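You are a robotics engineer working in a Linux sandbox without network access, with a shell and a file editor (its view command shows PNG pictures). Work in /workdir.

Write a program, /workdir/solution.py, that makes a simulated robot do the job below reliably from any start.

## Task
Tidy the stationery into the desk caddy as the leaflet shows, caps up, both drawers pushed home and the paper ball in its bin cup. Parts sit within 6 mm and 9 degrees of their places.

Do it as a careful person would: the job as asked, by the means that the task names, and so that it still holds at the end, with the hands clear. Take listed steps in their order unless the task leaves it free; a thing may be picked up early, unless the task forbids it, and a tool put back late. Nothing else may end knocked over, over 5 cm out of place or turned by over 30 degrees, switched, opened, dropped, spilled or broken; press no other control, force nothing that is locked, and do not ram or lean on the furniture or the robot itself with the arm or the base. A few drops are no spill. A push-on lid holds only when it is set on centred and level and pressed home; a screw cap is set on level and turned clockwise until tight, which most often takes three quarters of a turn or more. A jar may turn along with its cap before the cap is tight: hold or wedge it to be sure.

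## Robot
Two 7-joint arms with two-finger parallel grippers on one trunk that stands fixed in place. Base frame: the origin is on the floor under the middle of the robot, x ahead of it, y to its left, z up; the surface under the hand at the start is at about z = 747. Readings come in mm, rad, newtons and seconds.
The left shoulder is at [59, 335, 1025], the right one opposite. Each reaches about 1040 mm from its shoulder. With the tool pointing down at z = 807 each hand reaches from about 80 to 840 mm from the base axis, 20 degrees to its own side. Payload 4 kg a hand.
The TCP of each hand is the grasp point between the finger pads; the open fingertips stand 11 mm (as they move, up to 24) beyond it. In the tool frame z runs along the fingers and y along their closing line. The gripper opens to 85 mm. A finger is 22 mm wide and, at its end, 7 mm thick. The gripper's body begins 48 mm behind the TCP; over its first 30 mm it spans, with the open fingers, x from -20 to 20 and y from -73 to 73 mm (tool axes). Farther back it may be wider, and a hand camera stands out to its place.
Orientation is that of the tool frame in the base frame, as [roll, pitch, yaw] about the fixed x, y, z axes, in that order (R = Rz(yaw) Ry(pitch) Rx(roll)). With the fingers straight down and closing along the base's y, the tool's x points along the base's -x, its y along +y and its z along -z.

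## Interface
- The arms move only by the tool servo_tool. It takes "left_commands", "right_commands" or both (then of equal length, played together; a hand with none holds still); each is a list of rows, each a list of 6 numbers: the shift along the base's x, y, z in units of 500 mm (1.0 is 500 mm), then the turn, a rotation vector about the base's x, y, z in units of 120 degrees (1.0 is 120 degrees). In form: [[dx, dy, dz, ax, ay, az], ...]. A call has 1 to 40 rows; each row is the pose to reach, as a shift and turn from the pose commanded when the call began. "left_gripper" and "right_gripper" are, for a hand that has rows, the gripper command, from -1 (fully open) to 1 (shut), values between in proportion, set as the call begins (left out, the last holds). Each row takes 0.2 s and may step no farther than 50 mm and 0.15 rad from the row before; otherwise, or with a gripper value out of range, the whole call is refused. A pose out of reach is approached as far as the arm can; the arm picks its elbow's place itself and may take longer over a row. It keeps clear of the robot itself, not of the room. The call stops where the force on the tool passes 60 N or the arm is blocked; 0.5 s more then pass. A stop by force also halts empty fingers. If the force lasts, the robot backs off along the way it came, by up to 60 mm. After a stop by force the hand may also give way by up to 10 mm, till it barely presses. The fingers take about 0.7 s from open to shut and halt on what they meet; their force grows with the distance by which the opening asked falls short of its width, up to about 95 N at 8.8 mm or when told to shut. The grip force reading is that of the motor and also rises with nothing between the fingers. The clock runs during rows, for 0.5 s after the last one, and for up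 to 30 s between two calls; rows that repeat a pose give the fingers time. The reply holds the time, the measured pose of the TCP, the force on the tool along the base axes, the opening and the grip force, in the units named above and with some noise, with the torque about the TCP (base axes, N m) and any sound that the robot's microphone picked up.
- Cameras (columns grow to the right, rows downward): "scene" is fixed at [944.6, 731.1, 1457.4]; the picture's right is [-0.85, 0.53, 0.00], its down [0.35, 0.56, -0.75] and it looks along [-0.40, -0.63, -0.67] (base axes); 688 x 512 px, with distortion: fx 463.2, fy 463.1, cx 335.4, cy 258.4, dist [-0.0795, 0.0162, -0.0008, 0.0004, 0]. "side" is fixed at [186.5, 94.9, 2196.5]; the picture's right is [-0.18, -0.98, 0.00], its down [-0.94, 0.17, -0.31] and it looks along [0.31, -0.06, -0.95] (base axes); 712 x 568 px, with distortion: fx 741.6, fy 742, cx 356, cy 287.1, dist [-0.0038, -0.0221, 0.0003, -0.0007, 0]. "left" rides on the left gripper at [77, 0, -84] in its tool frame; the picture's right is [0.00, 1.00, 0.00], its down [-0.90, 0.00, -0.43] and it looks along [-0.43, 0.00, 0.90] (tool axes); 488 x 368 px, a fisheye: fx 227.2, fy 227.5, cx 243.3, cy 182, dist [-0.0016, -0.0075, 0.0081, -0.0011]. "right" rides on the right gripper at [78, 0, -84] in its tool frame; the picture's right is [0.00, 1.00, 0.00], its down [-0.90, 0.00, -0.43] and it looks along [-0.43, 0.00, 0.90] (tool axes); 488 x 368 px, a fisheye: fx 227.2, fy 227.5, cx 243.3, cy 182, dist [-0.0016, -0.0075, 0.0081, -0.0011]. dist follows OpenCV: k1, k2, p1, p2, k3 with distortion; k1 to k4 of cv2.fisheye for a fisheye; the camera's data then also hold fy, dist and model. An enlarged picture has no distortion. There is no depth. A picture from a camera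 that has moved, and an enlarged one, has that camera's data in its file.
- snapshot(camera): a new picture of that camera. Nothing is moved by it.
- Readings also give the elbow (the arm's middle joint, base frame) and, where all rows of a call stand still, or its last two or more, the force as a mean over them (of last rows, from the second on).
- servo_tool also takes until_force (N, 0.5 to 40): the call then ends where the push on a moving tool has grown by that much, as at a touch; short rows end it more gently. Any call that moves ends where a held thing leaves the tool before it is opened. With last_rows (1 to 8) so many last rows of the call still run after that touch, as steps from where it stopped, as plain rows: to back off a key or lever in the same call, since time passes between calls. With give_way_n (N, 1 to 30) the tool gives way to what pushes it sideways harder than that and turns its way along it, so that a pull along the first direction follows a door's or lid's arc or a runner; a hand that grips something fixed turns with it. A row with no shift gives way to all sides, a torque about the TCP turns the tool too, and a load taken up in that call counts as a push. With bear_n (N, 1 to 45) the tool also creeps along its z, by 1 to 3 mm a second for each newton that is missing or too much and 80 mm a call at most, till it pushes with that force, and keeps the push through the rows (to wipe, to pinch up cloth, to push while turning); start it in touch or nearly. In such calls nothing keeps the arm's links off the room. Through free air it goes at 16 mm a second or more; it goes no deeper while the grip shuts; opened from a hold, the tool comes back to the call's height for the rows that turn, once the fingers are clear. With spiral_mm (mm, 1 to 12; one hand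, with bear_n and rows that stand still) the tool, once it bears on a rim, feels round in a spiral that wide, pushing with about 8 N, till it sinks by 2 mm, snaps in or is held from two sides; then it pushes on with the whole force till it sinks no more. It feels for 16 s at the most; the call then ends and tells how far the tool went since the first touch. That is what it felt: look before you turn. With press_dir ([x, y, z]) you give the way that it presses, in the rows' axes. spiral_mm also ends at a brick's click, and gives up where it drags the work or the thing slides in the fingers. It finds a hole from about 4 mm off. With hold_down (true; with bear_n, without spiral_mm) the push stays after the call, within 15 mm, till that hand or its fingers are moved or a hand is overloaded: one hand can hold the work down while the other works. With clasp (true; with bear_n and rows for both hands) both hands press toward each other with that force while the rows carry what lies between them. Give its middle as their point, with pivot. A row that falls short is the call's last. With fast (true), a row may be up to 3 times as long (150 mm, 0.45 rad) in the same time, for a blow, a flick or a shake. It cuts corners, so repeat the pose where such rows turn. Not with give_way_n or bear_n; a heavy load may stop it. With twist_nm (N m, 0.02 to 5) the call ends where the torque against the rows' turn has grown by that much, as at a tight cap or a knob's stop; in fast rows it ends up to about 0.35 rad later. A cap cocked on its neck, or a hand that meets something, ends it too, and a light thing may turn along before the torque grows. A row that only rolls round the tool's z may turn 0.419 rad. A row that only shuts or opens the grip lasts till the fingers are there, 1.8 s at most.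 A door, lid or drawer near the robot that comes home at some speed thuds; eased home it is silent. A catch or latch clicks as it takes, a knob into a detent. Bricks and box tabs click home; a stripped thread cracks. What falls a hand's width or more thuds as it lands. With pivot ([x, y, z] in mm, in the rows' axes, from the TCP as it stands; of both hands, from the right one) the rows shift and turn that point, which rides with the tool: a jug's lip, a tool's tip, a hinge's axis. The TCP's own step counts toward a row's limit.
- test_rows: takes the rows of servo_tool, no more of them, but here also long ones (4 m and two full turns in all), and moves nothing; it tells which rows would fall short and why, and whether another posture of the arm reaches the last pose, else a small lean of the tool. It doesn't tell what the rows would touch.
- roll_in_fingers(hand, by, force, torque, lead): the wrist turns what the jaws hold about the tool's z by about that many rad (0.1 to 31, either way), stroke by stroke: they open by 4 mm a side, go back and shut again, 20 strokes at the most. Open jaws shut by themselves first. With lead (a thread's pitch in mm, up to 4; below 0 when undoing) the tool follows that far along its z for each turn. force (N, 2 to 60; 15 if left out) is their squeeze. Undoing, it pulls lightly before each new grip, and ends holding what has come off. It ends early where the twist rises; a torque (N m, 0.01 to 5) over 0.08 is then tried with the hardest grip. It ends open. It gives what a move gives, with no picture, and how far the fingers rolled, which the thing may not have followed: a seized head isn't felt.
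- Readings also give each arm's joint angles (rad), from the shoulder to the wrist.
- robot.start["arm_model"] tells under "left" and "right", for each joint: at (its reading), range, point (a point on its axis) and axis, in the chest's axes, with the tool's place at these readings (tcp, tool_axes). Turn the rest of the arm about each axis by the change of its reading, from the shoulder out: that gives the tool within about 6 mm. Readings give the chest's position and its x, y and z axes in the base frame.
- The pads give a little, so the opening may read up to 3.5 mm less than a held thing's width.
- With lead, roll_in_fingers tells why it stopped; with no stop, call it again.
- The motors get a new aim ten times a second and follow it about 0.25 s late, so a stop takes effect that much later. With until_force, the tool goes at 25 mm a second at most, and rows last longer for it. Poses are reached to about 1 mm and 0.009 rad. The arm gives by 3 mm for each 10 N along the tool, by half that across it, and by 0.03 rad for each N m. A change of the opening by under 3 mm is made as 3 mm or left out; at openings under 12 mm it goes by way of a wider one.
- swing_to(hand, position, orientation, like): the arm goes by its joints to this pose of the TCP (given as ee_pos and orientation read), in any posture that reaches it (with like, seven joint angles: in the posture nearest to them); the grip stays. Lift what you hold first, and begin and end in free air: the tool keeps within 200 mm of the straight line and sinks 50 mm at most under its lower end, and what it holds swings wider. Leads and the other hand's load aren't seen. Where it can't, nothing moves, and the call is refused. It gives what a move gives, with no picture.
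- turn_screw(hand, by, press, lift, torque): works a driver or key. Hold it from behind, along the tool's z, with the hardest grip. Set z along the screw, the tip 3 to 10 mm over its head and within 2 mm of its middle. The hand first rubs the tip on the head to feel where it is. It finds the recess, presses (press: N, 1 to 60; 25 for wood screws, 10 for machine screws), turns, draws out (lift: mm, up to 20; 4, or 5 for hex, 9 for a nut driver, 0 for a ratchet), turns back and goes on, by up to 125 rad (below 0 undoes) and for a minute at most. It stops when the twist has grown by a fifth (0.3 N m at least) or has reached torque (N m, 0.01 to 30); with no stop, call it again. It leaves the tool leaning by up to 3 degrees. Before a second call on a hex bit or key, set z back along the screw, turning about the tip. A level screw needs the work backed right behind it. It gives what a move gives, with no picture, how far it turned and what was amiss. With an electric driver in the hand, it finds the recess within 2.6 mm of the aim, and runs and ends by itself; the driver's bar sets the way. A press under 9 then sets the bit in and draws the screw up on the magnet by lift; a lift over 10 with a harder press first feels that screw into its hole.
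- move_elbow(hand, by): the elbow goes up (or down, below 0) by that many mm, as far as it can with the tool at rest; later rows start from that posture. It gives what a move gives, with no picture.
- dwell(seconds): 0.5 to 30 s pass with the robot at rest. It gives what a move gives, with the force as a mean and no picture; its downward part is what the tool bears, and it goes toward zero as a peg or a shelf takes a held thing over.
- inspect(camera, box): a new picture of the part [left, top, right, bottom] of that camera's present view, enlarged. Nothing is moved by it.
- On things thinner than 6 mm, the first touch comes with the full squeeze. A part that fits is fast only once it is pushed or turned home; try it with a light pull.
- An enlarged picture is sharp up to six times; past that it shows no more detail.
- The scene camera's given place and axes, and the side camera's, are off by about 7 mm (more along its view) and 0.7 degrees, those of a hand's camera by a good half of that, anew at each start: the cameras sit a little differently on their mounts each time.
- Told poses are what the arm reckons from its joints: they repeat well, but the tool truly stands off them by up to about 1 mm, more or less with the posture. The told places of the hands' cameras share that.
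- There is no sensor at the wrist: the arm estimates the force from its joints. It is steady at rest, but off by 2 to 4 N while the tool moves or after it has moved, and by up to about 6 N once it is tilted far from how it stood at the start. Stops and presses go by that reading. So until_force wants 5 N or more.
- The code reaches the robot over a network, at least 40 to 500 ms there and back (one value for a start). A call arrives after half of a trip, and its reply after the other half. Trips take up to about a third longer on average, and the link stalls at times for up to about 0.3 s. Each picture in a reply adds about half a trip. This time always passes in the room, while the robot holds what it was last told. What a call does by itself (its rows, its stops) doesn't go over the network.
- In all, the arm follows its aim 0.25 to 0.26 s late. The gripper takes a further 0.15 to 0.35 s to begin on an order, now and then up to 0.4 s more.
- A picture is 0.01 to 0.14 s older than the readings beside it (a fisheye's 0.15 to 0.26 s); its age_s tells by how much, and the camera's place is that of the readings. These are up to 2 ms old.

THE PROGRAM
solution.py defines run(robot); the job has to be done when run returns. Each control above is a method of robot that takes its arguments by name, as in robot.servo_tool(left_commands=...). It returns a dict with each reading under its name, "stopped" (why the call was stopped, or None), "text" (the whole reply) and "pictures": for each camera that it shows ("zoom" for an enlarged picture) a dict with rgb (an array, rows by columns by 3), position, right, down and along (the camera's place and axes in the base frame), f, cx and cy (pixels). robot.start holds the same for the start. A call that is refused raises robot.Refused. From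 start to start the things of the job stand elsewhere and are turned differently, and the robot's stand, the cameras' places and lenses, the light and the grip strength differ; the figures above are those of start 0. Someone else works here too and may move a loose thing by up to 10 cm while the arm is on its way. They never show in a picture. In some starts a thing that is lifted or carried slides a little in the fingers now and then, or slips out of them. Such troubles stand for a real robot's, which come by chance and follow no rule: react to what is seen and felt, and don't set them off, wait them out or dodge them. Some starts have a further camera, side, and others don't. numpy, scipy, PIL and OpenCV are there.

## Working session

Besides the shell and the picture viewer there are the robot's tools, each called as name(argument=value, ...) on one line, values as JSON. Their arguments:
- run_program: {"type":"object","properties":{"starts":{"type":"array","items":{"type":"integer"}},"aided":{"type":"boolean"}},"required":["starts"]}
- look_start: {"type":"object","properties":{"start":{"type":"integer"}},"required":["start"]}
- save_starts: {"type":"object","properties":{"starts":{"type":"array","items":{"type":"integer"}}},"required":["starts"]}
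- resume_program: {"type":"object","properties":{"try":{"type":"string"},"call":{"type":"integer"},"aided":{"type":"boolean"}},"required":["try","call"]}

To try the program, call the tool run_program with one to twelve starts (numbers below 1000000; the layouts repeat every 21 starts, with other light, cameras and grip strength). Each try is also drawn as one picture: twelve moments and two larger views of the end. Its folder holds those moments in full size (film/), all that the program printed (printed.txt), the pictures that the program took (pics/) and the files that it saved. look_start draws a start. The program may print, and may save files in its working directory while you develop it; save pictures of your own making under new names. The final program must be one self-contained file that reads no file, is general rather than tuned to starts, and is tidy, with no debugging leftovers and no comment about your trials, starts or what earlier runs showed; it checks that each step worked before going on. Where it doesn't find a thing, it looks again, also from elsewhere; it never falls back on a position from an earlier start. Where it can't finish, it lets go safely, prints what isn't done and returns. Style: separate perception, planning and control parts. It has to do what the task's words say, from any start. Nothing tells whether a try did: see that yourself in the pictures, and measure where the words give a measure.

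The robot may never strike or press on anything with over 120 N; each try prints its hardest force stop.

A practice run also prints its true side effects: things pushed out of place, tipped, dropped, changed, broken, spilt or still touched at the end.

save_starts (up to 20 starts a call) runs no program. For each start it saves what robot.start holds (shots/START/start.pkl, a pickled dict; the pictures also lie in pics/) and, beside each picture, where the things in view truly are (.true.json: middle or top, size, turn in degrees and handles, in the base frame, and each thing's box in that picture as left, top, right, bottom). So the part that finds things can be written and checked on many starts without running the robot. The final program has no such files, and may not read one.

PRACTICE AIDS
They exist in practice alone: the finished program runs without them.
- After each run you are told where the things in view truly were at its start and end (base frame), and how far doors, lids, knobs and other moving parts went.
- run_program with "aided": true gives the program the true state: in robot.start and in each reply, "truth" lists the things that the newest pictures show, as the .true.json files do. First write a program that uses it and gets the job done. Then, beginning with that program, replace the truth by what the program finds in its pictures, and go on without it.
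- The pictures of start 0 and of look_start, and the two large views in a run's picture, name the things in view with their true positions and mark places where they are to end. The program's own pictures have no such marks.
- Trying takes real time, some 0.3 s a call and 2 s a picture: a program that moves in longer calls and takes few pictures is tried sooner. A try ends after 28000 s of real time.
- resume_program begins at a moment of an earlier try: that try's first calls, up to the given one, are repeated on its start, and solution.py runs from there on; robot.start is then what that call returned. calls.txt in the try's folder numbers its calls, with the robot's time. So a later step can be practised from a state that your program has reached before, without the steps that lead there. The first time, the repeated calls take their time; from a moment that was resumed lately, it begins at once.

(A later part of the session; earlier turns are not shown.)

```bash
cd /workdir && grep -H RESULT runs/032*/log.txt | cut -c6-420; grep -h "tiles.*drawer" runs/032*/log.txt | cut -c13-90
```

```text
032_start63/log.txt: 194    424 RESULT 51.6 -0.4:0.0/0.1(-0.8) 0:1.5/0.6(-0.5) 0.4:0.3/0.1(-0.5) 0.8:1.3/1.2(-0.1) 1.2:1.6/1.8(-0.1) 1.6:1.9/1.6(0.5) 2.0:3.5/3.5(0.5) 2.5:4.3/3.7(0.5) 3:4.1/3.3(0.5) 3.6:6.0/5.7(0.9) 4.3:7.6/7.8(0.9) 5:7.6/7.5(0.9) 6:8.5/8.5(2.0) 7:9.3/8.7(2.8) 9:10.2/9.6(4.9) CRACK
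032_start69/log.txt: 225    490 RESULT 31.1 -0.4:0.0/0.0(-0.8) 0:2.8/2.4(-0.6) 0.4:6.0/6.1(-0.6) 0.8:8.4/8.0(-0.6) 1.2:22.9/31.2(-0.1) 1.6:12.8/12.5(-0.1) 2.0:17.1/17.3(-0.1) 2.5:28.8/28.6(-0.1) 3:31.3/31.3(-0.1) 3.6:33.7/33.9(-0.1) 4.3:52.3/51.8(0.3) 5:57.5/57.9(0.3) 6:68.2/68.4(0.3) 7:87.1/86.8(0.3) 9:87.9/87.9(0.3)
032_start86/log.txt: 182    355 RESULT 32.8 -0.4:0.6/0.8(-0.3) 0:0.3/0.2(-0.3) 0.4:3.2/3.3(-0.0) 0.8:3.7/4.7(-0.0) 1.2:4.7/4.9(-0.0) 1.6:5.9/6.7(-0.0) 2.0:8.6/8.8(-0.0) 2.5:9.6/8.8(-0.0) 3:12.9/12.9(-0.0) 3.6:14.0/13.9(-0.0) 4.3:18.0/17.5(-0.0) 5:23.0/21.9(0.4) 6:27.0/27.0(0.4) 7:28.8/28.7(0.4) 9:46.7/46.4(0.4)
032_start87/log.txt: 168    361 RESULT 33.4 -0.4:0.0/0.1(-0.3) 0:0.0/0.0(-0.3) 0.4:0.1/0.1(-0.3) 0.8:2.8/3.3(0.1) 1.2:4.8/4.4(0.1) 1.6:6.1/5.4(0.1) 2.0:0.0/0.1(2.1) CRACK
032_start88/log.txt: 176    397 RESULT 32.1 -0.4:0.2/0.1(-0.4) 0:0.1/0.2(-0.4) 0.4:2.7/2.7(0.2) 0.8:5.2/4.7(0.2) 1.2:6.4/5.4(0.2) 1.6:0.1/11.1(0.2) 2.0:16.2/15.2(0.2) 2.5:16.0/16.1(0.2) 3:19.3/18.5(0.2) 3.6:28.0/27.5(0.6) 4.3:31.7/31.7(0.6) 5:38.3/37.8(0.6) 6:40.8/40.3(0.6) 7:57.1/56.7(0.6) 9:65.1/65.7(0.6)
032_start90/log.txt: 196    406 RESULT 31.4 -0.4:0.1/0.1(-0.7) 0:1.1/0.5(-0.2) 0.4:0.4/0.3(-0.2) 0.8:2.3/2.0(0.1) 1.2:3.0/3.2(0.1) 1.6:3.5/4.0(0.1) 2.0:0.2/0.1(2.2) 2.5:0.1/0.1(2.2) 3:1.4/0.8(3.0) 3.6:2.7/2.6(3.0) 4.3:3.2/3.3(3.0) 5:6.2/6.3(3.3) 6:7.3/7.1(3.3) 7:13.8/14.4(3.3) 9:17.0/17.5(4.1) CRACK
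tiles black drawer 0.45 | err [ 0.1  -0.16 -0.17] dyaw 0 tilt 0
tiles grey drawer 0.89 | err [ 0.54 -0.26 -0.54] dyaw -0 tilt 0
tiles black drawer 0.64 | err [0.   0.15 0.14] dyaw -0 tilt 0
tiles grey drawer 0.65 | err [-0.2  -1.05  0.51] dyaw -0 tilt 0
tiles black drawer 0.57 | err [ 0.49  0.26 -0.06] dyaw 0 tilt 0
tiles grey drawer 0.95 | err [ 1.15 -0.37 -1.07] dyaw 0 tilt 0
tiles black drawer 0.54 | err [ 0.34 -0.21  0.03] dyaw -0 tilt 0
tiles grey drawer 0.94 | err [ 0.26 -0.32 -0.62] dyaw 0 tilt 0
tiles black drawer 0.67 | err [-0.4   0.72  0.79] dyaw -0 tilt 0
tiles grey drawer 0.91 | err [-0.49  0.45 -0.1 ] dyaw -0 tilt 0
tiles black drawer 0.58 | err [-1.08  0.22  0.78] dyaw -0 tilt 0
tiles grey drawer 0.81 | err [-0.99 -0.62  0.66] dyaw -0 tilt 0
```

```bash
cd /workdir && wc -l src/*.py && grep -n "squeezes\|firm\|HOLDING" src/*.py
```

```text
    19 src/00_head.py
   151 src/10_geometry.py
   135 src/20_shape.py
   433 src/22_kit.py
   336 src/30_fit.py
   202 src/32_search.py
   146 src/40_arm.py
    86 src/42_grips.py
   306 src/44_plan.py
   107 src/46_route.py
   278 src/60_hands.py
   294 src/70_scout.py
   301 src/80_job.py
  2794 total
src/22_kit.py:191:    squeezes: tuple = (2, 5, 9)  # how far under its width the jaws are told to go, in turn,
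src/22_kit.py:192:    firm: float = 7.0            # until they hold it with this force (N)
src/22_kit.py:232:              flat, ANY_SIDE, 6, 2, squeezes=(2, 3.2), firm=3.5),
src/22_kit.py:234:        [Kind(*in_pocket("punch", punch_shape(), ON_END), flat[1:], ANY_SIDE, 4, squeezes=(3, 6, 9)),
src/60_hands.py:7:HOLDING = 1.1    # N of grip force that tell of something between the fingers
src/60_hands.py:149:        if self.hands.pinch(hold.side) < HOLDING:
src/70_scout.py:154:        def confirmed(pose):
src/70_scout.py:162:            if batch and batch[0][0] > 0.7 and confirmed(batch.pop(0)[1]):
src/70_scout.py:165:        return any(map(confirmed, distinct(thing, best_first(ranked))))
src/80_job.py:163:        for last, short in zip((-2 * GAP, *kind.squeezes), kind.squeezes):
src/80_job.py:167:            if self.hands.pinch(side) > kind.firm:
src/80_job.py:169:        if self.hands.pinch(side) < 2 * HOLDING or self.hands.width(side) > width + 4:
```

```bash
cd /workdir && cat src/80_job.py
```

```text
def backed(tool, distance=BACK_OFF):
    return shifted(tool, -distance * tool[:3, 2])


def groping(jams, way):
    """How far to aim beside a seat after so many jams at its mouth: in a spiral round the way in."""
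    count = max(jams - 1, 0) % 10
    return 0.75 * np.sqrt(count) * turn(way, 2.4 * count) @ EX


class Tidier:
    """Puts the parts away one by one, checking each step and trying again after a setback."""

    TRIES = 8
    ROUNDS = 3
    PATIENCE = 3600.0  #DEV
    #FINAL PATIENCE = 5400.0    # s, after which no further try is begun

    def __init__(self, robot):
        self.hands, self.desk = Hands(robot), Desk()
        self.mover = Mover(self.hands, self.desk)
        self.scout = Scout(self.hands, self.mover, self.desk)
        self.planner = Planner(self.hands.arms, self.desk)
        self.jams = dict.fromkeys(self.desk.parts, 0)

    def tidy(self):
        if not dev_resume(self) and not self.persist(self.scout.explore):  #DEV
        #FINAL if not self.persist(self.scout.explore):
            return
        for _ in range(self.ROUNDS):
            for part in self.desk.parts:
                if not part.seated:
                    if dev_skip(part): continue  #DEV
                    dev_checkpoint(self, part)  #DEV
                    self.persist(self.put_away, part)
            self.let_go()
            self.persist(self.scout.review)
            if not [name for name in self.undone() if name in CONFIG.get('only', [name])]: return  #DEV
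            if not self.undone():
                return

    def undone(self):
        return [part.kind.name for part in self.desk.parts if not part.seated]

    def persist(self, step, *arguments):
        """Tries a step until it works, and gives whether it did; before each try, finds again what has strayed."""
        for _ in range(self.TRIES):
            if self.hands.reading["time_s"] > self.PATIENCE:
                raise Setback("too many setbacks")
            try:
                self.scout.recall()
                step(*arguments)
                return True
            except Setback as setback:
                dev_note('SETBACK', arguments[0] if arguments else None, str(setback))  #DEV
                print(f"Setback: {setback}")
        return False

    def put_away(self, part):
        desk, scout, mover = self.desk, self.scout, self.mover
        if mover.hold and not (mover.hold.part is part and self.planner.plan(part, self.planner.seats(part), mover.hold)[0]):
            self.let_go()
        scout.recall()
        scout.locate(desk.caddy if mover.hold else part)
        scout.audit(part)
        if mover.hold or not (desk.at_home(part) or desk.in_bay(part)):
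            if not mover.hold:
                self.clear_way(part)
            self.bring(part, lambda: self.planner.seats(part))
            if not part.kind.slides:
                part.pose = shifted(part.pose, -desk.offset(part)[0] * desk.way(part))
                scout.locate(part)
        if desk.in_bay(part):
            self.push_home(part)
        dev_note('DONE' if desk.at_home(part) else 'NOT HOME', part, np.round(desk.offset(part), 1))  #DEV
        if not desk.settle(part):
            raise Setback(f"the {part.kind.name} isn't home")

    def clear_way(self, part):
        """Moves aside the loose parts that keep a part from its seat, and the caddy if that isn't enough."""
        blockers = self.planner.blockers(part)
        if blockers is None:
            self.move_caddy()
            self.scout.locate(part)
            blockers = self.planner.blockers(part) or []
        self.set_aside(blockers, self.desk.footprint(self.desk.caddy.pose) + part.solids())

    def set_aside(self, parts, room):
        for part in parts:
            dev_note('blocker', part)  #DEV
            self.scout.locate(part)
            self.bring(part, lambda: self.planner.rests(part, room))

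    def move_caddy(self):
        """Drags the caddy by its cup to where the hands can work on it."""
        hands, mover, caddy = self.hands, self.mover, self.desk.caddy
        self.scout.locate(caddy)
        path = self.planner.haul()
        dev_note('HAUL', caddy, step_between(path[0], path[-1]) * [1, 1, 1, 57, 57, 57])  #DEV
        if sum(gap(path[0], path[-1])) < 1:
            raise Setback("the caddy stands well, but a part can't be got into it")
        self.set_aside(*self.planner.swept(path))
        side, grip = self.planner.handle(path)
        with self.fingers_round(caddy, side, path @ grip, CUP_WALL):
            hands.grip(side, 0)
            for tool in path[1:] @ grip:
                stuck = mover.line(side, shifted(tool, EZ), 6, 3 * TOUCH)
                caddy.pose = shifted(hands.pose(side), -EZ) @ inverse(grip)
                self.desk.follow_caddy()
                if stuck:
                    break
        self.open_and_back(side, CUP_WALL)
        self.scout.locate(caddy)
        dev_note('HAULED', caddy, step_between(path[-1], caddy.pose) * [1, 1, 1, 57, 57, 57])  #DEV

    def bring(self, part, goals):
        """Takes a part to one of the stops that `goals` lists, by way of the desk if need be."""
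        for _ in range(10):
            reaches, cost = self.planner.plan(part, goals(), self.mover.hold)
            dev_plan(part, reaches, cost)  #DEV
            if not reaches:
                raise Setback(f"no way to move the {part.kind.name}")
            if not self.mover.hold:
                self.take(part, reaches[0])
            elif self.put(reaches[0]) and len(reaches) == 1:
                return
        raise Setback(f"the {part.kind.name} won't come to its place")

    @contextmanager
    def fingers_round(self, thing, side, tools, width):
        """Brings open fingers round a thing at the first of some tool poses; a setback there takes them away again."""
        grip = inverse(thing.pose) @ tools[0]
        self.mover.rise(side)
        self.hands.grip(side, width + 2 * GAP)
        self.mover.go(side, [backed(tools[0]), *tools])
        pose = self.scout.glance(thing, side)
        if pose is None:
            raise Setback(f"the {thing.kind.name} isn't where it was")
        thing.pose = pose
        try:
            if self.mover.line(side, pose @ grip, 4, TOUCH, 1.5):
                raise Setback(f"the fingers met something at the {thing.kind.name}")
            yield
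        except Setback:
            self.open_and_back(side, width)
            raise

    def open_and_back(self, side, width):
        self.mover.hold = None
        self.hands.grip(side, width + 2 * GAP)
        self.mover.line(side, backed(self.hands.pose(side)), 8)

    def take(self, part, reach):
        hands, side, rise = self.hands, reach.side, reach.stop.lane[-1]
        with self.fingers_round(part, side, [reach.tool, shifted(reach.tool, rise)], reach.width):
            self.close(side, reach.width, part.kind)
        self.mover.hold = Hold(side, part, inverse(hands.pose(side)) @ part.pose, reach.width)
        self.mover.line(side, shifted(hands.pose(side), rise), 10)
        self.scout.measure_held()

    def close(self, side, width, kind):
        """Closes the fingers on a part of that width, no harder than it takes to hold it."""
        for last, short in zip((-2 * GAP, *kind.squeezes), kind.squeezes):
            if short - last < self.hands.LEAST_CHANGE:
                self.hands.grip(side, width + self.hands.LEAST_CHANGE)
            self.hands.grip(side, width - short)
            if self.hands.pinch(side) > kind.firm:
                break
        if self.hands.pinch(side) < 2 * HOLDING or self.hands.width(side) > width + 4:
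            raise Setback(f"the fingers didn't close on the {kind.name} as they should")

    def put(self, reach):
        """Carries the held part to a stop and lets go; gives False if it has slid so that the plan no longer fits."""
        mover, hold, stop = self.mover, self.mover.hold, reach.stop
        goal = reach.tool @ hold.inside
        in_caddy = inverse(self.desk.caddy.pose) @ goal
        mover.go(hold.side, [*(shifted(reach.tool, offset) for offset in stop.lane[::-1]), backed(reach.tool)])
        if slid(self.scout.measure_held(1, stop.out is not None)):
            return False
        if stop.out is None:
            mover.line(hold.side, shifted(goal, 4 * EZ) @ inverse(hold.inside), 4, TOUCH)
            mover.line(hold.side, shifted(goal, -0.5 * EZ) @ inverse(hold.inside), 1, TOUCH)
        else:
            inserted = False
            try:
                inserted = not slid(gap(goal, self.desk.caddy.pose @ in_caddy)) and self.insert(in_caddy, stop)
            finally:
                if mover.hold and not inserted:
                    self.draw_out()
            if not inserted:
                return False
        self.open_and_back(hold.side, hold.width)
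        return True

    def insert(self, place, stop):
        """Leads the held part to a pose in the caddy's frame, watched by both cameras; gives whether it got there."""
        mover, desk, hold = self.mover, self.desk, self.mover.hold
        part = hold.part
        depth = part.kind.depth * part.scale - stop.out

        def goal():
            return desk.caddy.pose @ shifted(place, groping(self.jams[part], part.kind.way))

        def advance(short, pace, force=TOUCH):
            return mover.line(hold.side, shifted(goal(), short * desk.way(part)) @ inverse(hold.inside), pace, force)

        def watch(watches=1):
            """How far the part is short of its goal and beside its way, and whether it has slid."""
            slide = self.scout.measure_held(watches, True)
            miss = part.pose[:3, 3] - goal()[:3, 3]
            dev_note('miss', None, round(miss @ desk.way(part) - depth, 1), step_between(goal(), part.pose) * [1, 1, 1, 57, 57, 57])  #DEV
            return miss @ desk.way(part), np.linalg.norm(np.cross(miss, desk.way(part))), slid(slide)

        if part.kind.slides:
            advance(depth + 14, 5)
            watch()
        for _ in range(5):
            advance(depth + 3, 4)
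            _, beside, has_slid = watch(2 if self.jams[part] else 1)
            if has_slid:
                return False
            if beside > 0.4 * max(part.kind.leeway, 4):
                continue
            advance(max(depth - 7, 0), 1.5)
            short = watch()[0]
            dev_note('entered' if short < depth - 3 else 'JAM', None, round(short - depth, 1))  #DEV
            if short < depth - 3:
                if short > 5:
                    advance(4, 4)
                advance(-0.5, 1)
                return depth < 15 or watch()[0] < max(part.kind.leeway, 4, depth - 35)
            advance(depth + 5, 5, None)
            self.jams[part] += 1
        return False

    def draw_out(self):
        """Takes the held part straight back from its seat until it is clear of the caddy."""
        side, part = self.mover.hold.side, self.mover.hold.part
        length = part.kind.depth * part.scale + 14 - self.desk.offset(part)[0]
        if length > 2:
            self.mover.line(side, shifted(self.hands.pose(side), length * self.desk.way(part)), 6)

    def let_go(self):
        """Sets down what is held: at a free place if there is a way to one, else straight below the hand."""
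        mover = self.mover
        with suppress(Setback):
            if mover.hold:
                part = mover.hold.part
                self.bring(part, lambda: self.planner.rests(part))
        with suppress(Setback):
            if mover.hold:
                drop = mover.hold.part.solids().bounds()[0][2] - self.desk.level + 1
                mover.line(mover.hold.side, shifted(self.hands.pose(mover.hold.side), -drop * EZ), 4, TOUCH)
        if mover.hold:
            mover.hold.part.lose()
            self.open_and_back(mover.hold.side, mover.hold.width)

    def withdraw(self):
        """Leaves the hands empty and clear of everything."""
        with suppress(Setback):
            self.let_go()
        for side in SIDES:
            with suppress(Setback):
                self.mover.park(side, self.desk.caddy.pose)

    def push_home(self, drawer):
        """Pushes a drawer in by its knob with the shut fingers, till it is seen to be at its stop."""
        mover, desk = self.mover, self.desk
        for past in (2.0, 3.0, 4.5):
            stroke, way = desk.offset(drawer)[0] + 12, desk.way(drawer)
            cost, side, tool = self.planner.push(drawer, stroke)
            if not np.isfinite(cost):
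                raise Setback(f"no room to push the {drawer.kind.name}")
            mover.rise(side)
            self.hands.grip(side, 0)
            mover.go(side, [shifted(tool, stroke * way), tool])
            if not mover.line(side, shifted(tool, 3 * way), 4, TOUCH):
                mover.line(side, shifted(tool, -past * way), 0.8, 1.5 * TOUCH)
            out = (self.hands.pose(side) - tool)[:3, 3] @ way
            drawer.pose = desk.seat(drawer, max(out, 0))
            mover.line(side, shifted(tool, (out + 14) * way), 8)
            mover.rise(side)
            self.scout.measure_drawer(drawer)
            if drawer.seated or not desk.in_bay(drawer):
                return


def slid(slide):
    return slide[0] > 3.5 or slide[1] > 5


def run(robot):
    tidier = Tidier(robot)
    try:
        tidier.tidy()
    except Setback as setback:
        print(f"Giving up: {setback}")
    finally:
        tidier.withdraw()
        undone = tidier.undone()
        print("Not done: " + ", ".join(undone) if undone else "All parts are in the caddy.")
```

```bash
cd /workdir && cat src/60_hands.py && sed -n 165,260p src/22_kit.py && cat src/42_grips.py
```

```text
# ======================================================================================
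# Control
# ======================================================================================

SIDES = ("left", "right")
OTHER = dict(zip(SIDES, SIDES[::-1]))
HOLDING = 1.1    # N of grip force that tell of something between the fingers
TOUCH = 8.0      # N at which a careful move ends


class Hands:
    """The robot's arms, fingers and hand cameras."""

    LEAST_CHANGE = 3.0    # mm; the jaws don't follow a smaller change of their opening

    def __init__(self, robot):
        self.robot, self.reading = robot, robot.start
        self.arms = {side: Arm(side, robot.start) for side in SIDES}
        self.cameras = {side: Camera(side) for side in SIDES}
        self.lenses = {side: robot.start["pictures"][side] for side in SIDES}
        self.aims = {side: self.pose(side) for side in SIDES}
        self.settled = True

    def pose(self, side):
        return told_pose(self.reading, side)

    def joints(self, side):
        return np.array(self.reading[side + "_joint angles"])

    def width(self, side):
        return self.reading[side + "_gripper_width"]

    def pinch(self, side):
        return self.reading[side + "_finger_force"]

    def eye(self, side):
        return (self.pose(side) @ self.arms[side].camera)[:3, 3]

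    def balls(self, side):
        links = self.arms[side].link_balls(self.joints(side))[1]
        return np.r_[carried(self.pose(side), hand_balls(self.width(side))), links]

    def _command(self, control, **arguments):
        """Gives why the robot stopped short, if it did."""
        try:
            self.reading = control(**arguments)
        except self.robot.Refused as refusal:
            dev_refused(self, arguments, refusal)  #DEV
            raise Refusal(f"the robot refused a move: {refusal}") from None
        self.settled = False
        dev_reply(self, control, arguments)  #DEV
        return self.reading["stopped"]

    def _aimed(self, side, target, stopped):
        """Reckons the commanded pose, which rows count from; the tool scatters round it by about a millimetre."""
        missed = step_between(target, self.pose(side))
        self.cameras[side].error = Unknown()
        self.aims[side] = nudged(target, missed * (1 if stopped or np.linalg.norm(missed[:3]) > 2 else 0.3))
        return stopped

    def swing(self, side, joints, tool):
        angles = Rotation.from_matrix(tool[:3, :3]).as_euler("xyz")
        return self._aimed(side, tool, self._command(self.robot.swing_to, hand=side, position=tool[:3, 3].tolist(),
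                                                     orientation=angles.tolist(), like=joints.tolist()))

    def line(self, side, target, pace, force):
        """Moves the tool straight to a pose by `pace` mm a row, ending at a push of `force` N if one is given."""
        step = step_between(self.aims[side], target)
        count = min(int(max(np.linalg.norm(step[:3]), 150 * np.linalg.norm(step[3:])) / pace) + 1, 40)
        rows = np.linspace(0, 1, count + 1)[1:, None] * step / np.repeat([500, np.radians(120)], 3)
        arguments = {side + "_commands": rows.tolist()} | ({"until_force": force} if force else {})
        return self._aimed(side, target, self._command(self.robot.servo_tool, **arguments))

    def grip(self, side, width):
        arguments = {side + "_commands": [[0.0] * 6], side + "_gripper": float(np.clip(1 - width / 42.5, -1, 1))}
        if self._command(self.robot.servo_tool, **arguments):
            self._command(self.robot.servo_tool, **arguments)
            self.aims[side] = self.pose(side)

    def pixels(self, side, points):
        """Where points appear in the whole fisheye picture."""
        lens = self.lenses[side]
        x, y, z = apply(inverse(self.pose(side) @ self.arms[side].camera), points).T
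        angle = np.arctan2(np.hypot(x, y), z)
        return lens["f"] * angle[:, None] * unit(np.c_[x, y]) + (lens["cx"], lens["cy"])

    def in_sight(self, side, points):
        pixels = self.pixels(side, points)
        middle = np.array(self.lenses[side]["rgb"].shape[1::-1]) / 2
        return np.all(np.abs(pixels - middle) < np.minimum(middle - 4, 200), 1)

    def picture(self, side, box, distance):
        """An enlarged view of a box of the fisheye picture, for things about that far away."""
        if not self.settled:
            self._command(self.robot.dwell, seconds=0.5)
            self.settled = True
        reply = self.robot.inspect(camera=side, box=[int(edge) for edge in box])
        dev_picture(reply)  #DEV
        balls = np.concatenate([self.balls(each) for each in SIDES])
        return View(reply["pictures"]["zoom"], self.pose(side), self.cameras[side], balls, distance)

    def zoom(self, side, points):
        """An enlarged view of the points from where the hand is."""
        size = np.array(self.lenses[side]["rgb"].shape[1::-1])
        pixels = self.pixels(side, points).clip(np.maximum(size / 2 - 200, 0), np.minimum(size / 2 + 200, size))
        half = np.clip(np.ptp(pixels, axis=0).max() / 2 + 6, 38, size.min() / 2 - 10)
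        middle = ((pixels.min(0) + pixels.max(0)) / 2).clip(half, size - half)
        return self.picture(side, np.r_[middle - half, middle + half], np.linalg.norm(points.mean(0) - self.eye(side)))


class Mover:
    """Moves the hands clear of the things on the desk and of each other, and keeps track of what is held."""

    STRIDE = 0.9    # rad of a joint in one swing, so that the arm keeps to the planned way

    def __init__(self, hands, desk):
        self.hands, self.desk = hands, desk
        self.hold = None

    def holds(self, side):
        return self.hold is not None and self.hold.side == side

    def router(self, side, apart=0.0):
        """A router for one arm that keeps `apart` mm further off the other one; None leaves that one out."""
        hands, load, away = self.hands, hand_balls(self.hands.width(side)), []
        if self.holds(side):
            load, away = np.r_[load, self.hold.part.skin(self.hold.inside)], [self.hold.part]
        solids = self.desk.obstacles(*away)
        if apart is not None:
            other = OTHER[side]
            solids += hands.arms[other].solids(hands.joints(other), hands.width(other)).placed(np.eye(4), 1, apart)
        return Router(hands.arms[side], load, solids, self.desk.level)

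    def _move(self, move, side, *arguments):
        """Makes a move, with which the held part rides along unless it leaves the fingers; gives what stopped it."""
        for _ in range(2):
            before = self.hands.pose(side)
            stopped = move(side, *arguments)
            if self.holds(side):
                self.hold.part.pose = self.hands.pose(side) @ self.hold.inside
                self.check_hold(step_between(self.hands.pose(side), before)[:3] / 2)
            if not stopped or "left the tool" not in stopped:
                break
        return stopped

    def check_hold(self, back=np.zeros(3)):
        """Gives the held part up as lost, about that far back on its way, if the fingers no longer feel it."""
        hold = self.hold
        if self.hands.pinch(hold.side) < HOLDING:
            self.hold, hold.part.pose = None, shifted(hold.part.pose, back)
            hold.part.lose()
            self.hands.grip(hold.side, hold.width + 2 * GAP)
            raise Setback(f"the {hold.part.kind.name} slipped out of the fingers")

    def line(self, side, target, pace=15.0, force=None, within=2.5):
        """Moves straight to a pose and makes good what is missed of it; gives whether a touch ended the move."""
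        for _ in range(3):
            stopped = self._move(self.hands.line, side, target, pace, force)
            if stopped and not force:
                raise Setback(f"the {side} arm was stopped: {stopped}")
            distance, angle = gap(self.hands.pose(side), target)
            if stopped or distance + angle < within:
                return bool(stopped)
        if distance + angle > within + 3:
            raise Setback(f"the {side} hand fell {distance:.0f} mm short")
        return False

    def rise(self, side):
        """Lifts the hand into free air."""
        gate = self.router(side).gate(self.hands.pose(side))
        if gap(gate, self.hands.pose(side))[0] > 1:
            self.line(side, gate, within=4)

    def follow(self, side, route, tool):
        """Swings through the postures of a route that ends with the tool at a pose; gives False if that is refused."""
        for via in route:
            stride, start = self.STRIDE, self.hands.joints(side)
            while start is not via:
                count = int(np.abs(via - start).max() / stride) + 1
                joints = via if count == 1 else start + (via - start) / count
                pose = tool if joints is route[-1] else self.hands.arms[side].forward(joints)[0]
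                try:
                    if stopped := self._move(self.hands.swing, side, joints, pose):
                        raise Setback(f"the {side} arm was stopped: {stopped}")
                    start = joints
                except Refusal:
                    if stride < self.STRIDE:
                        return False
                    stride /= 3
        return True

    def travel(self, side, tools, joints, apart=0.0, tries=3):
        """Goes to the first of some tool poses, each with a rough posture, that it finds a way to."""
        self.rise(side)
        router = self.router(side)
        joints, exact = self.hands.arms[side].solve(tools, joints)
        rooms = self.router(side, apart).room(joints)
        roomy = rooms > np.minimum(self.router(side, None).hand_room(tools) - 1, Router.MARGIN - 5)
        for i in np.flatnonzero(exact & roomy)[:tries]:
            route = router.route(self.hands.joints(side), joints[i])
            if route and self.follow(side, route, tools[i]):
                return True
        return False

    def go(self, side, poses):
        """Goes to the first of the tool poses, in a posture from which straight moves lead through the others."""
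        arm = self.hands.arms[side]
        gate = self.router(side, None).gate(poses[0])
        joints, costs = arm.postures(np.array([gate, *poses]))
        links = self.router(side, None).solids.clearance(arm.link_balls(joints)[1], 20).min((0, 2))
        costs = np.r_[costs[:1].clip(0, 6), costs[1:]].max(0) + 0.5 * np.ptp(joints, axis=0).max(-1) ** 2
        costs += Router.length(self.hands.joints(side), joints[0]) / 2500 + 0.1 * (20 - links)
        order = np.argsort(costs)[:np.count_nonzero(costs < costs.min() + 2.5)]
        gates = np.broadcast_to(gate, (len(order), 4, 4))
        if not len(order) or not self.travel(side, gates[:1], joints[0, order[:1]], 60):
            if not self.holds(OTHER[side]):
                self.park(OTHER[side], gate)
            if not len(order) or not self.travel(side, gates, joints[0, order]):
                raise Setback(f"no way for the {side} hand")
        if gap(gate, poses[0])[0] > 1 and self.line(side, poses[0], 5, TOUCH):
            self.line(side, gate)
            raise Setback(f"the {side} hand met something on its way down")

    def park(self, side, busy=None):
        """Takes a hand up and out to its own side, away from a tool pose where the other one will work."""
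        arm = self.hands.arms[side]
        places = grid((260, 360, 460), arm.outward * np.array([330, 450, 560]), self.desk.level + np.array([330, 450]))
        tools = frame(np.diag([1.0, -1, -1]), places)
        free = self.router(side, None).hand_room(tools) > Router.MARGIN
        places, tools = places[free], tools[free]
        joints, costs = arm.postures(tools)
        costs += Router.length(self.hands.joints(side), joints) / 2500
        if busy is not None:
            costs += np.clip(600 - np.linalg.norm(places[:, :2] - busy[:2, 3], axis=1), 0, None)[:, None] / 40
        place, posture = np.unravel_index(np.argsort(costs, None)[:np.count_nonzero(np.isfinite(costs))], costs.shape)
        if not self.travel(side, tools[place], joints[place, posture]):
            raise Setback(f"no way to park the {side} hand")

    def hidden(self, points, eyes, sides, sought):
        """Which points the arms of those sides, or things other than the sought ones, hide from each eye."""
        solids = self.desk.solids(*sought, grow=-1)
        balls = np.concatenate([self.hands.balls(side) for side in sides])
        return np.reshape([solids.hides(points, eye) | balls_hide(balls, points, eye) for eye in eyes], (-1, len(points)))

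    def unseen(self, side, points, *sought):
        """The share of the points that a hand's camera can't see from where it is."""
        return np.mean(self.hidden(points, [self.hands.eye(side)], SIDES, sought)[0] | ~self.hands.in_sight(side, points))

    def face(self, points, sought, wish, sides, distances, staying):
        """Brings the camera of one of the hands to see the points on the sought things; gives its side.

        `wish` rates sights from the points to an eye; `staying` is what it costs to look from where a hand is.
        """
        hands, centre, options = self.hands, (points.min(0) + points.max(0)) / 2, []

        def merit(eyes, hidden):
            return 6 * hidden + np.linalg.norm(eyes - centre, axis=1) / 220 + wish(unit(eyes - centre))

        for side in sides:
            arm = hands.arms[side]
            options.append((merit(hands.eye(side)[None], self.unseen(side, points, *sought))[0] + staying, side, None, None))
            tools, eyes = viewpoints(arm, centre, distances)
            joints, costs = arm.postures(tools.reshape(-1, 4, 4))
            costs = 0.5 * costs + Router.length(hands.joints(side), joints) / 1300 + 0.5
            router = self.router(side, 35)
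            useful = np.isfinite(costs).reshape(len(eyes), -1).any(1)
            useful &= router.solids.clearance(as_balls(eyes, 25.0)) > Router.MARGIN
            merits = np.full(len(eyes), np.inf)
            merits[useful] = merit(eyes[useful], self.hidden(points, eyes[useful], [OTHER[side]], sought).mean(1))
            costs += np.repeat(merits, tools.shape[1])[:, None]
            best = np.argsort(costs, None)[:min(700, np.count_nonzero(np.isfinite(costs)))]
            pose, posture = np.unravel_index(best, costs.shape)
            roomy = router.room(joints[pose, posture]) > Router.MARGIN
            options += [(costs[i, j], side, tools.reshape(-1, 4, 4)[i], joints[i, j])
                        for i, j in zip(pose[roomy][:12], posture[roomy])]
        for _, side, tool, joints in sorted(options, key=lambda option: option[0]):
            if tool is None or self.travel(side, tool[None], joints[None]):
                return side
        shape.ring((0, 0, z), 7.95, 0, 1)
    return shape


def ball_shape():
    shape = Shape(slack=2.2)
    shape.sphere(np.array([0, 0, 16.0]), 16.5, "paper")
    return shape


ROUND = 24
ANY_SIDE = (EZ, -EZ, EX, -EX, EY, -EY)
ON_END = np.array([-EZ, -EX, EY]).T


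@dataclass(eq=False)
class Kind:
    """What is known of a part, and where the leaflet puts it."""
    name: str
    shape: Shape
    seat: np.ndarray = None      # its pose in the caddy
    depth: float = 0.0           # how far it goes into the caddy
    pinches: tuple = ()          # closing axes, each with the box of the part that the pads may bear on
    ups: tuple = (EZ,)           # its axes that can point up while it rests, the usual one first
    steady: int = 1              # so many of those are fit to set it down on
    turns: int = 1               # so many turns about its z look alike
    squeezes: tuple = (2, 5, 9)  # how far under its width the jaws are told to go, in turn,
    firm: float = 7.0            # until they hold it with this force (N)
    way: np.ndarray = field(default_factory=lambda: EZ)    # out of its seat
    outs: tuple = (0,)           # how far short of its seat it may be let go
    leeway: float = 4.0          # how far from its seat it may lie in the end
    crumpled: bool = False       # its outline is too vague to measure it between the fingers

    @property
    def slides(self):
        return self.way[2] == 0

    @property
    def twins(self):
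        return frame(turn(EZ, np.arange(self.turns) * 2 * np.pi / self.turns))


def leaflet_steps():
    """The parts in the order of the leaflet's steps."""
    whole = ((-200,) * 3, (200,) * 3)
    flat = ((EX, whole), (EY, whole), (EZ, whole))
    across = flat[:1]

    def in_pocket(name, shape, rotation=np.eye(3)):
        low, high = shape.solids.placed(frame(rotation)).bounds()
        seat = frame(rotation, np.r_[np.mean(POCKETS[name], 0) - (low + high)[:2] / 2, FLOOR - low[2]])
        return name, shape, seat, CADDY_TOP - FLOOR

    def in_hole(name, shape):
        return name, shape, frame(None, np.r_[HOLES[name][0], FLOOR]), CADDY_TOP - FLOOR

    def drawer(name, colour):
        front = ((-30, -60, 0), (30, -32.5, 40))
        return Kind(name, drawer_shape(colour), frame(None, (BAYS[name], -29.2, 6.0)), 93.8,
                    ((EX, whole), (EY, front)), ANY_SIDE, 4, way=-EY, outs=(6, 40), leeway=1.6)

    def marker(colour):
        return Kind(*in_hole(colour + " marker", marker_shape(colour)), across, (EY, EZ), 1, ROUND)

    return [
        [drawer("grey drawer", "grey"), drawer("black drawer", "dark")],
        [Kind("staple box", block_shape(16.3, 26.8, 19.1, "teal"), frame(None, (29.75, -21.0, TRAY)), 4.6,
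              flat, ANY_SIDE, 6, 2, squeezes=(2, 3.2), firm=3.5),
         Kind("tape", tape_shape(), frame(None, np.r_[PEG, TRAY]), 12.4, across, (EZ, EY), 1, ROUND)],
        [Kind(*in_pocket("punch", punch_shape(), ON_END), flat[1:], ANY_SIDE, 4, squeezes=(3, 6, 9)),
         Kind(*in_pocket("memo block", block_shape(36.3, 17.2, 72.8, "yellow")), flat, ANY_SIDE, 6, 2),
         Kind(*in_hole("paste stick", paste_shape()), across, (EZ, EY), 2, ROUND)],
        [Kind(*in_hole("correction fluid", fluid_shape()), across, (EZ, EY), 2, ROUND),
         Kind(*in_pocket("stapler", stapler_shape(), ON_END), flat[1:], (EZ, EY, -EY, -EX, -EZ), 4)],
        [Kind("paper ball", ball_shape(), frame(None, np.r_[CUP, 4.0]), 92.3,
              ((EX, ((-20, -4, 12), (20, 4, 20))),), (EZ,), 1, ROUND, (6, 9, 12), 5.0,
              outs=(40, 55, 70), leeway=30.0, crumpled=True),
         marker("orange"), marker("green")]]


class Unknown:
    """A pose and a size that fits to the pictures may change."""

    def __init__(self, pose=None, scale=1.0):
        self.pose = np.eye(4) if pose is None else np.array(pose)
        self.scale = scale


class Thing(Unknown):
    """The caddy or one of the parts, as the robot believes it to be."""

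    def __init__(self, kind, pose=None, scale=1.0):
        super().__init__(pose, scale)
        self.kind, self.shape = kind, kind.shape
        self.known = pose is not None
        self.oriented = False    # it is settled which way round it lies
GAP = 5.0          # between a pad and the part while the fingers come and go
BACK_OFF = 55.0    # of the open hand along its fingers, before and after a grip
CUP_WALL = 12.0    # the room between the pads that the cup's curved wall needs


@dataclass
class Grips:
    """Ways to hold a part: the tool's poses in the part's frame, the widths held and what each costs."""
    tools: np.ndarray
    widths: np.ndarray
    costs: np.ndarray
    floors: np.ndarray    # how far the fingers have to stay above the desk

    def __add__(self, other):
        return Grips(*(np.r_[own, more] for own, more in zip(vars(self).values(), vars(other).values())))


def pinch_grips(part, axis, low, high):
    """Tool pose, width and cost of each sound grip that closes along an axis on the part between two corners."""
    solids, centre = part.shape.bulk.placed(np.eye(4), part.scale), part.shape.centre * part.scale
    corners = np.array(solids.bounds())
    low, high = np.maximum(corners[0], np.multiply(low, part.scale)), np.minimum(corners[1], np.multiply(high, part.scale))
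    points = grid(*([0] if along else np.linspace(a + 0.4, b - 0.4, int((b - a) / 1.6) + 2)
                    for a, b, along in zip(low, high, axis)))
    first, last = low @ axis, high @ axis
    enter, leave = np.clip(solids.spans(points + first * axis, points + last * axis), 0, 1) * (last - first) + first
    near, far = np.where(enter < leave, enter, np.inf).min(0), np.where(enter < leave, leave, -np.inf).max(0)
    points, near, far = points[near < far], near[near < far], far[near < far]
    for forward in turn(axis, np.radians(np.arange(0, 360, 15))) @ np.roll(axis, 1):
        side = np.cross(axis, forward)
        u, v = points @ side, points @ forward
        moving = np.abs(forward) > 0.1
        limit = np.where(forward > 0, corners[1], -corners[0])[moving] - 2.0 - 11 * np.abs(side[moving])
        count = int(max(np.ptp(u) - 14, 0) / 9) // 2 * 2 + 1
        for across in (u.min() + u.max()) / 2 + np.linspace(-1, 1, count) * (count > 1) * (np.ptp(u) / 2 - 6):
            strip = np.abs(u - across) < 11
            deepest = np.min((limit - across * (side * np.sign(forward))[moving]) / np.abs(forward[moving]))
            for tip in np.unique(np.minimum(v[strip].min() + np.array([11, 16, 24, 36]), deepest)):
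                under = strip & (v < tip) & (v > tip - 37)
                if under.sum() < 8:
                    continue
                left, right = near[under].min(), far[under].max()
                touch = points[under & (near < left + 0.4) & (far > right - 0.4)]
                if len(touch) < 10 or not 8 < right - left < 66:
                    continue
                bearing = touch.mean(0)
                spread = np.sqrt(np.sum(np.var(touch, 0)))
                lever = np.linalg.norm(np.cross(centre - bearing, axis))
                margin = min(tip - bearing @ forward, 13 - abs(bearing @ side - across))
                cost = (1.5 + 0.05 * lever) / spread + 0.25 * max(6 - margin, 0)
                position = across * side + (tip - fingertip(right - left)) * forward + (left + right) / 2 * axis
                yield frame(np.c_[side, axis, forward], position), right - left, cost


def all_grips(part):
    """The grips on a part with which nothing but the pads touches it, with the camera on either side."""
    found = [grip for axis, box in part.kind.pinches for grip in pinch_grips(part, axis, *box) if grip[2] < 1.8]
    tools, widths, costs = (np.array(column) for column in zip(*found))
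    tools, widths, costs = np.r_[tools, tools @ frame(turn(EZ, np.pi))], np.tile(widths, 2), np.tile(costs, 2)
    solids = part.shape.bulk.placed(np.eye(4), part.scale)
    free = np.all([solids.clearance(carried(tools, hand_balls(widths + extra)), 2) > 0.9 for extra in (3, 2 * GAP)], (0, 2))
    return Grips(tools[free], widths[free], costs[free], np.full(free.sum(), 0.8))


def pushes(drawer):
    """Tool poses, in a drawer's frame, at which the shut fingers just touch the end of its knob."""
    solids = drawer.shape.solids.placed(np.eye(4), drawer.scale)
    choices = grid(np.arange(0, 360, 30), (0, 15, 22, 30, 45, 60), np.arange(0, 360, 30), (16, 27))
    choices = choices[(choices[:, 1] > 0) | (choices[:, 0] == 0)]
    axes = Rotation.from_euler("ZYZ", choices[:, :3], degrees=True).as_matrix() @ turn(EX, np.pi)
    pads = (choices[:, 3:] * EZ - 90 * EY) * drawer.scale
    tools = frame(axes, pads - (fingertip(0) - 6) * axes[:, :, 2])[axes[:, 1, 2] > -0.4]
    balls = hand_balls(0.0)
    for _ in range(8):
        clearances = solids.clearance(carried(tools, balls))
        tools = shifted(tools, clearances.min(-1)[:, None] * EY)
    touching = np.take_along_axis(carried(tools, balls), clearances.argmin(-1)[:, None, None], 1)[:, 0]
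    on_knob = (np.abs(touching[:, 0]) < 4.5) & (touching[:, 1] < -51.5 * drawer.scale)
    return tools[(clearances.min(-1) < 0.2) & on_knob]


def cup_grips(caddy):
    """Tool poses, in the caddy's frame, that pinch the wall of its cup."""
    spin, lean, roll = np.radians(grid(np.arange(0, 360, 30), (-30, -15, 0, 15, 30), (0, 180))).T
    axes = turn(EZ, spin) @ turn(EY, lean) @ turn(EX, np.pi) @ turn(EZ, roll)
    return frame(axes, (np.r_[CUP, 94] + 40.3 * turn(EZ, spin)[:, :, 1]) * caddy.scale)
```

```bash
cd /workdir && cat dev/x_crack2.py && ls keep | tail -40
```

```text
def _close(self, side, width, kind):
    h = self.hands; out = []
    for short in (-0.4, 0, 0.4, 0.8, 1.2, 1.6, 2.0, 2.5, 3, 3.6, 4.3, 5, 6, 7, 9):
        h.grip(side, width + 4); h.grip(side, width - short); a = h.pinch(side), h.reading.get('heard')
        h._command(h.robot.dwell, seconds=3); out.append(f"{short}:{a[0]}/{h.pinch(side)}({width - h.width(side):.1f})")
        if a[1] or h.reading.get('heard'): out.append('CRACK'); break
    log('RESULT', round(width, 1), *out); h.grip(side, width + 10); raise KeyError
Tidier.close = _close
def _main(robot):
    try: Tidier(robot).tidy()
    except KeyError: pass
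CONFIG['main'] = _main
017_start63
017_start65
017_start66
017_start67
017_start69
017_start79
024_start68
024_start71
025_start70
025_start72
025_start73
025_start75
025_start78
025_start80
026_start73
026_start77
026_start81
026_start82
026_start88
026_start99
027_start84
027_start85
029_start84
030_start84
031_start86
031_start87
031_start89
031_start90
031_start91
031_start92
```

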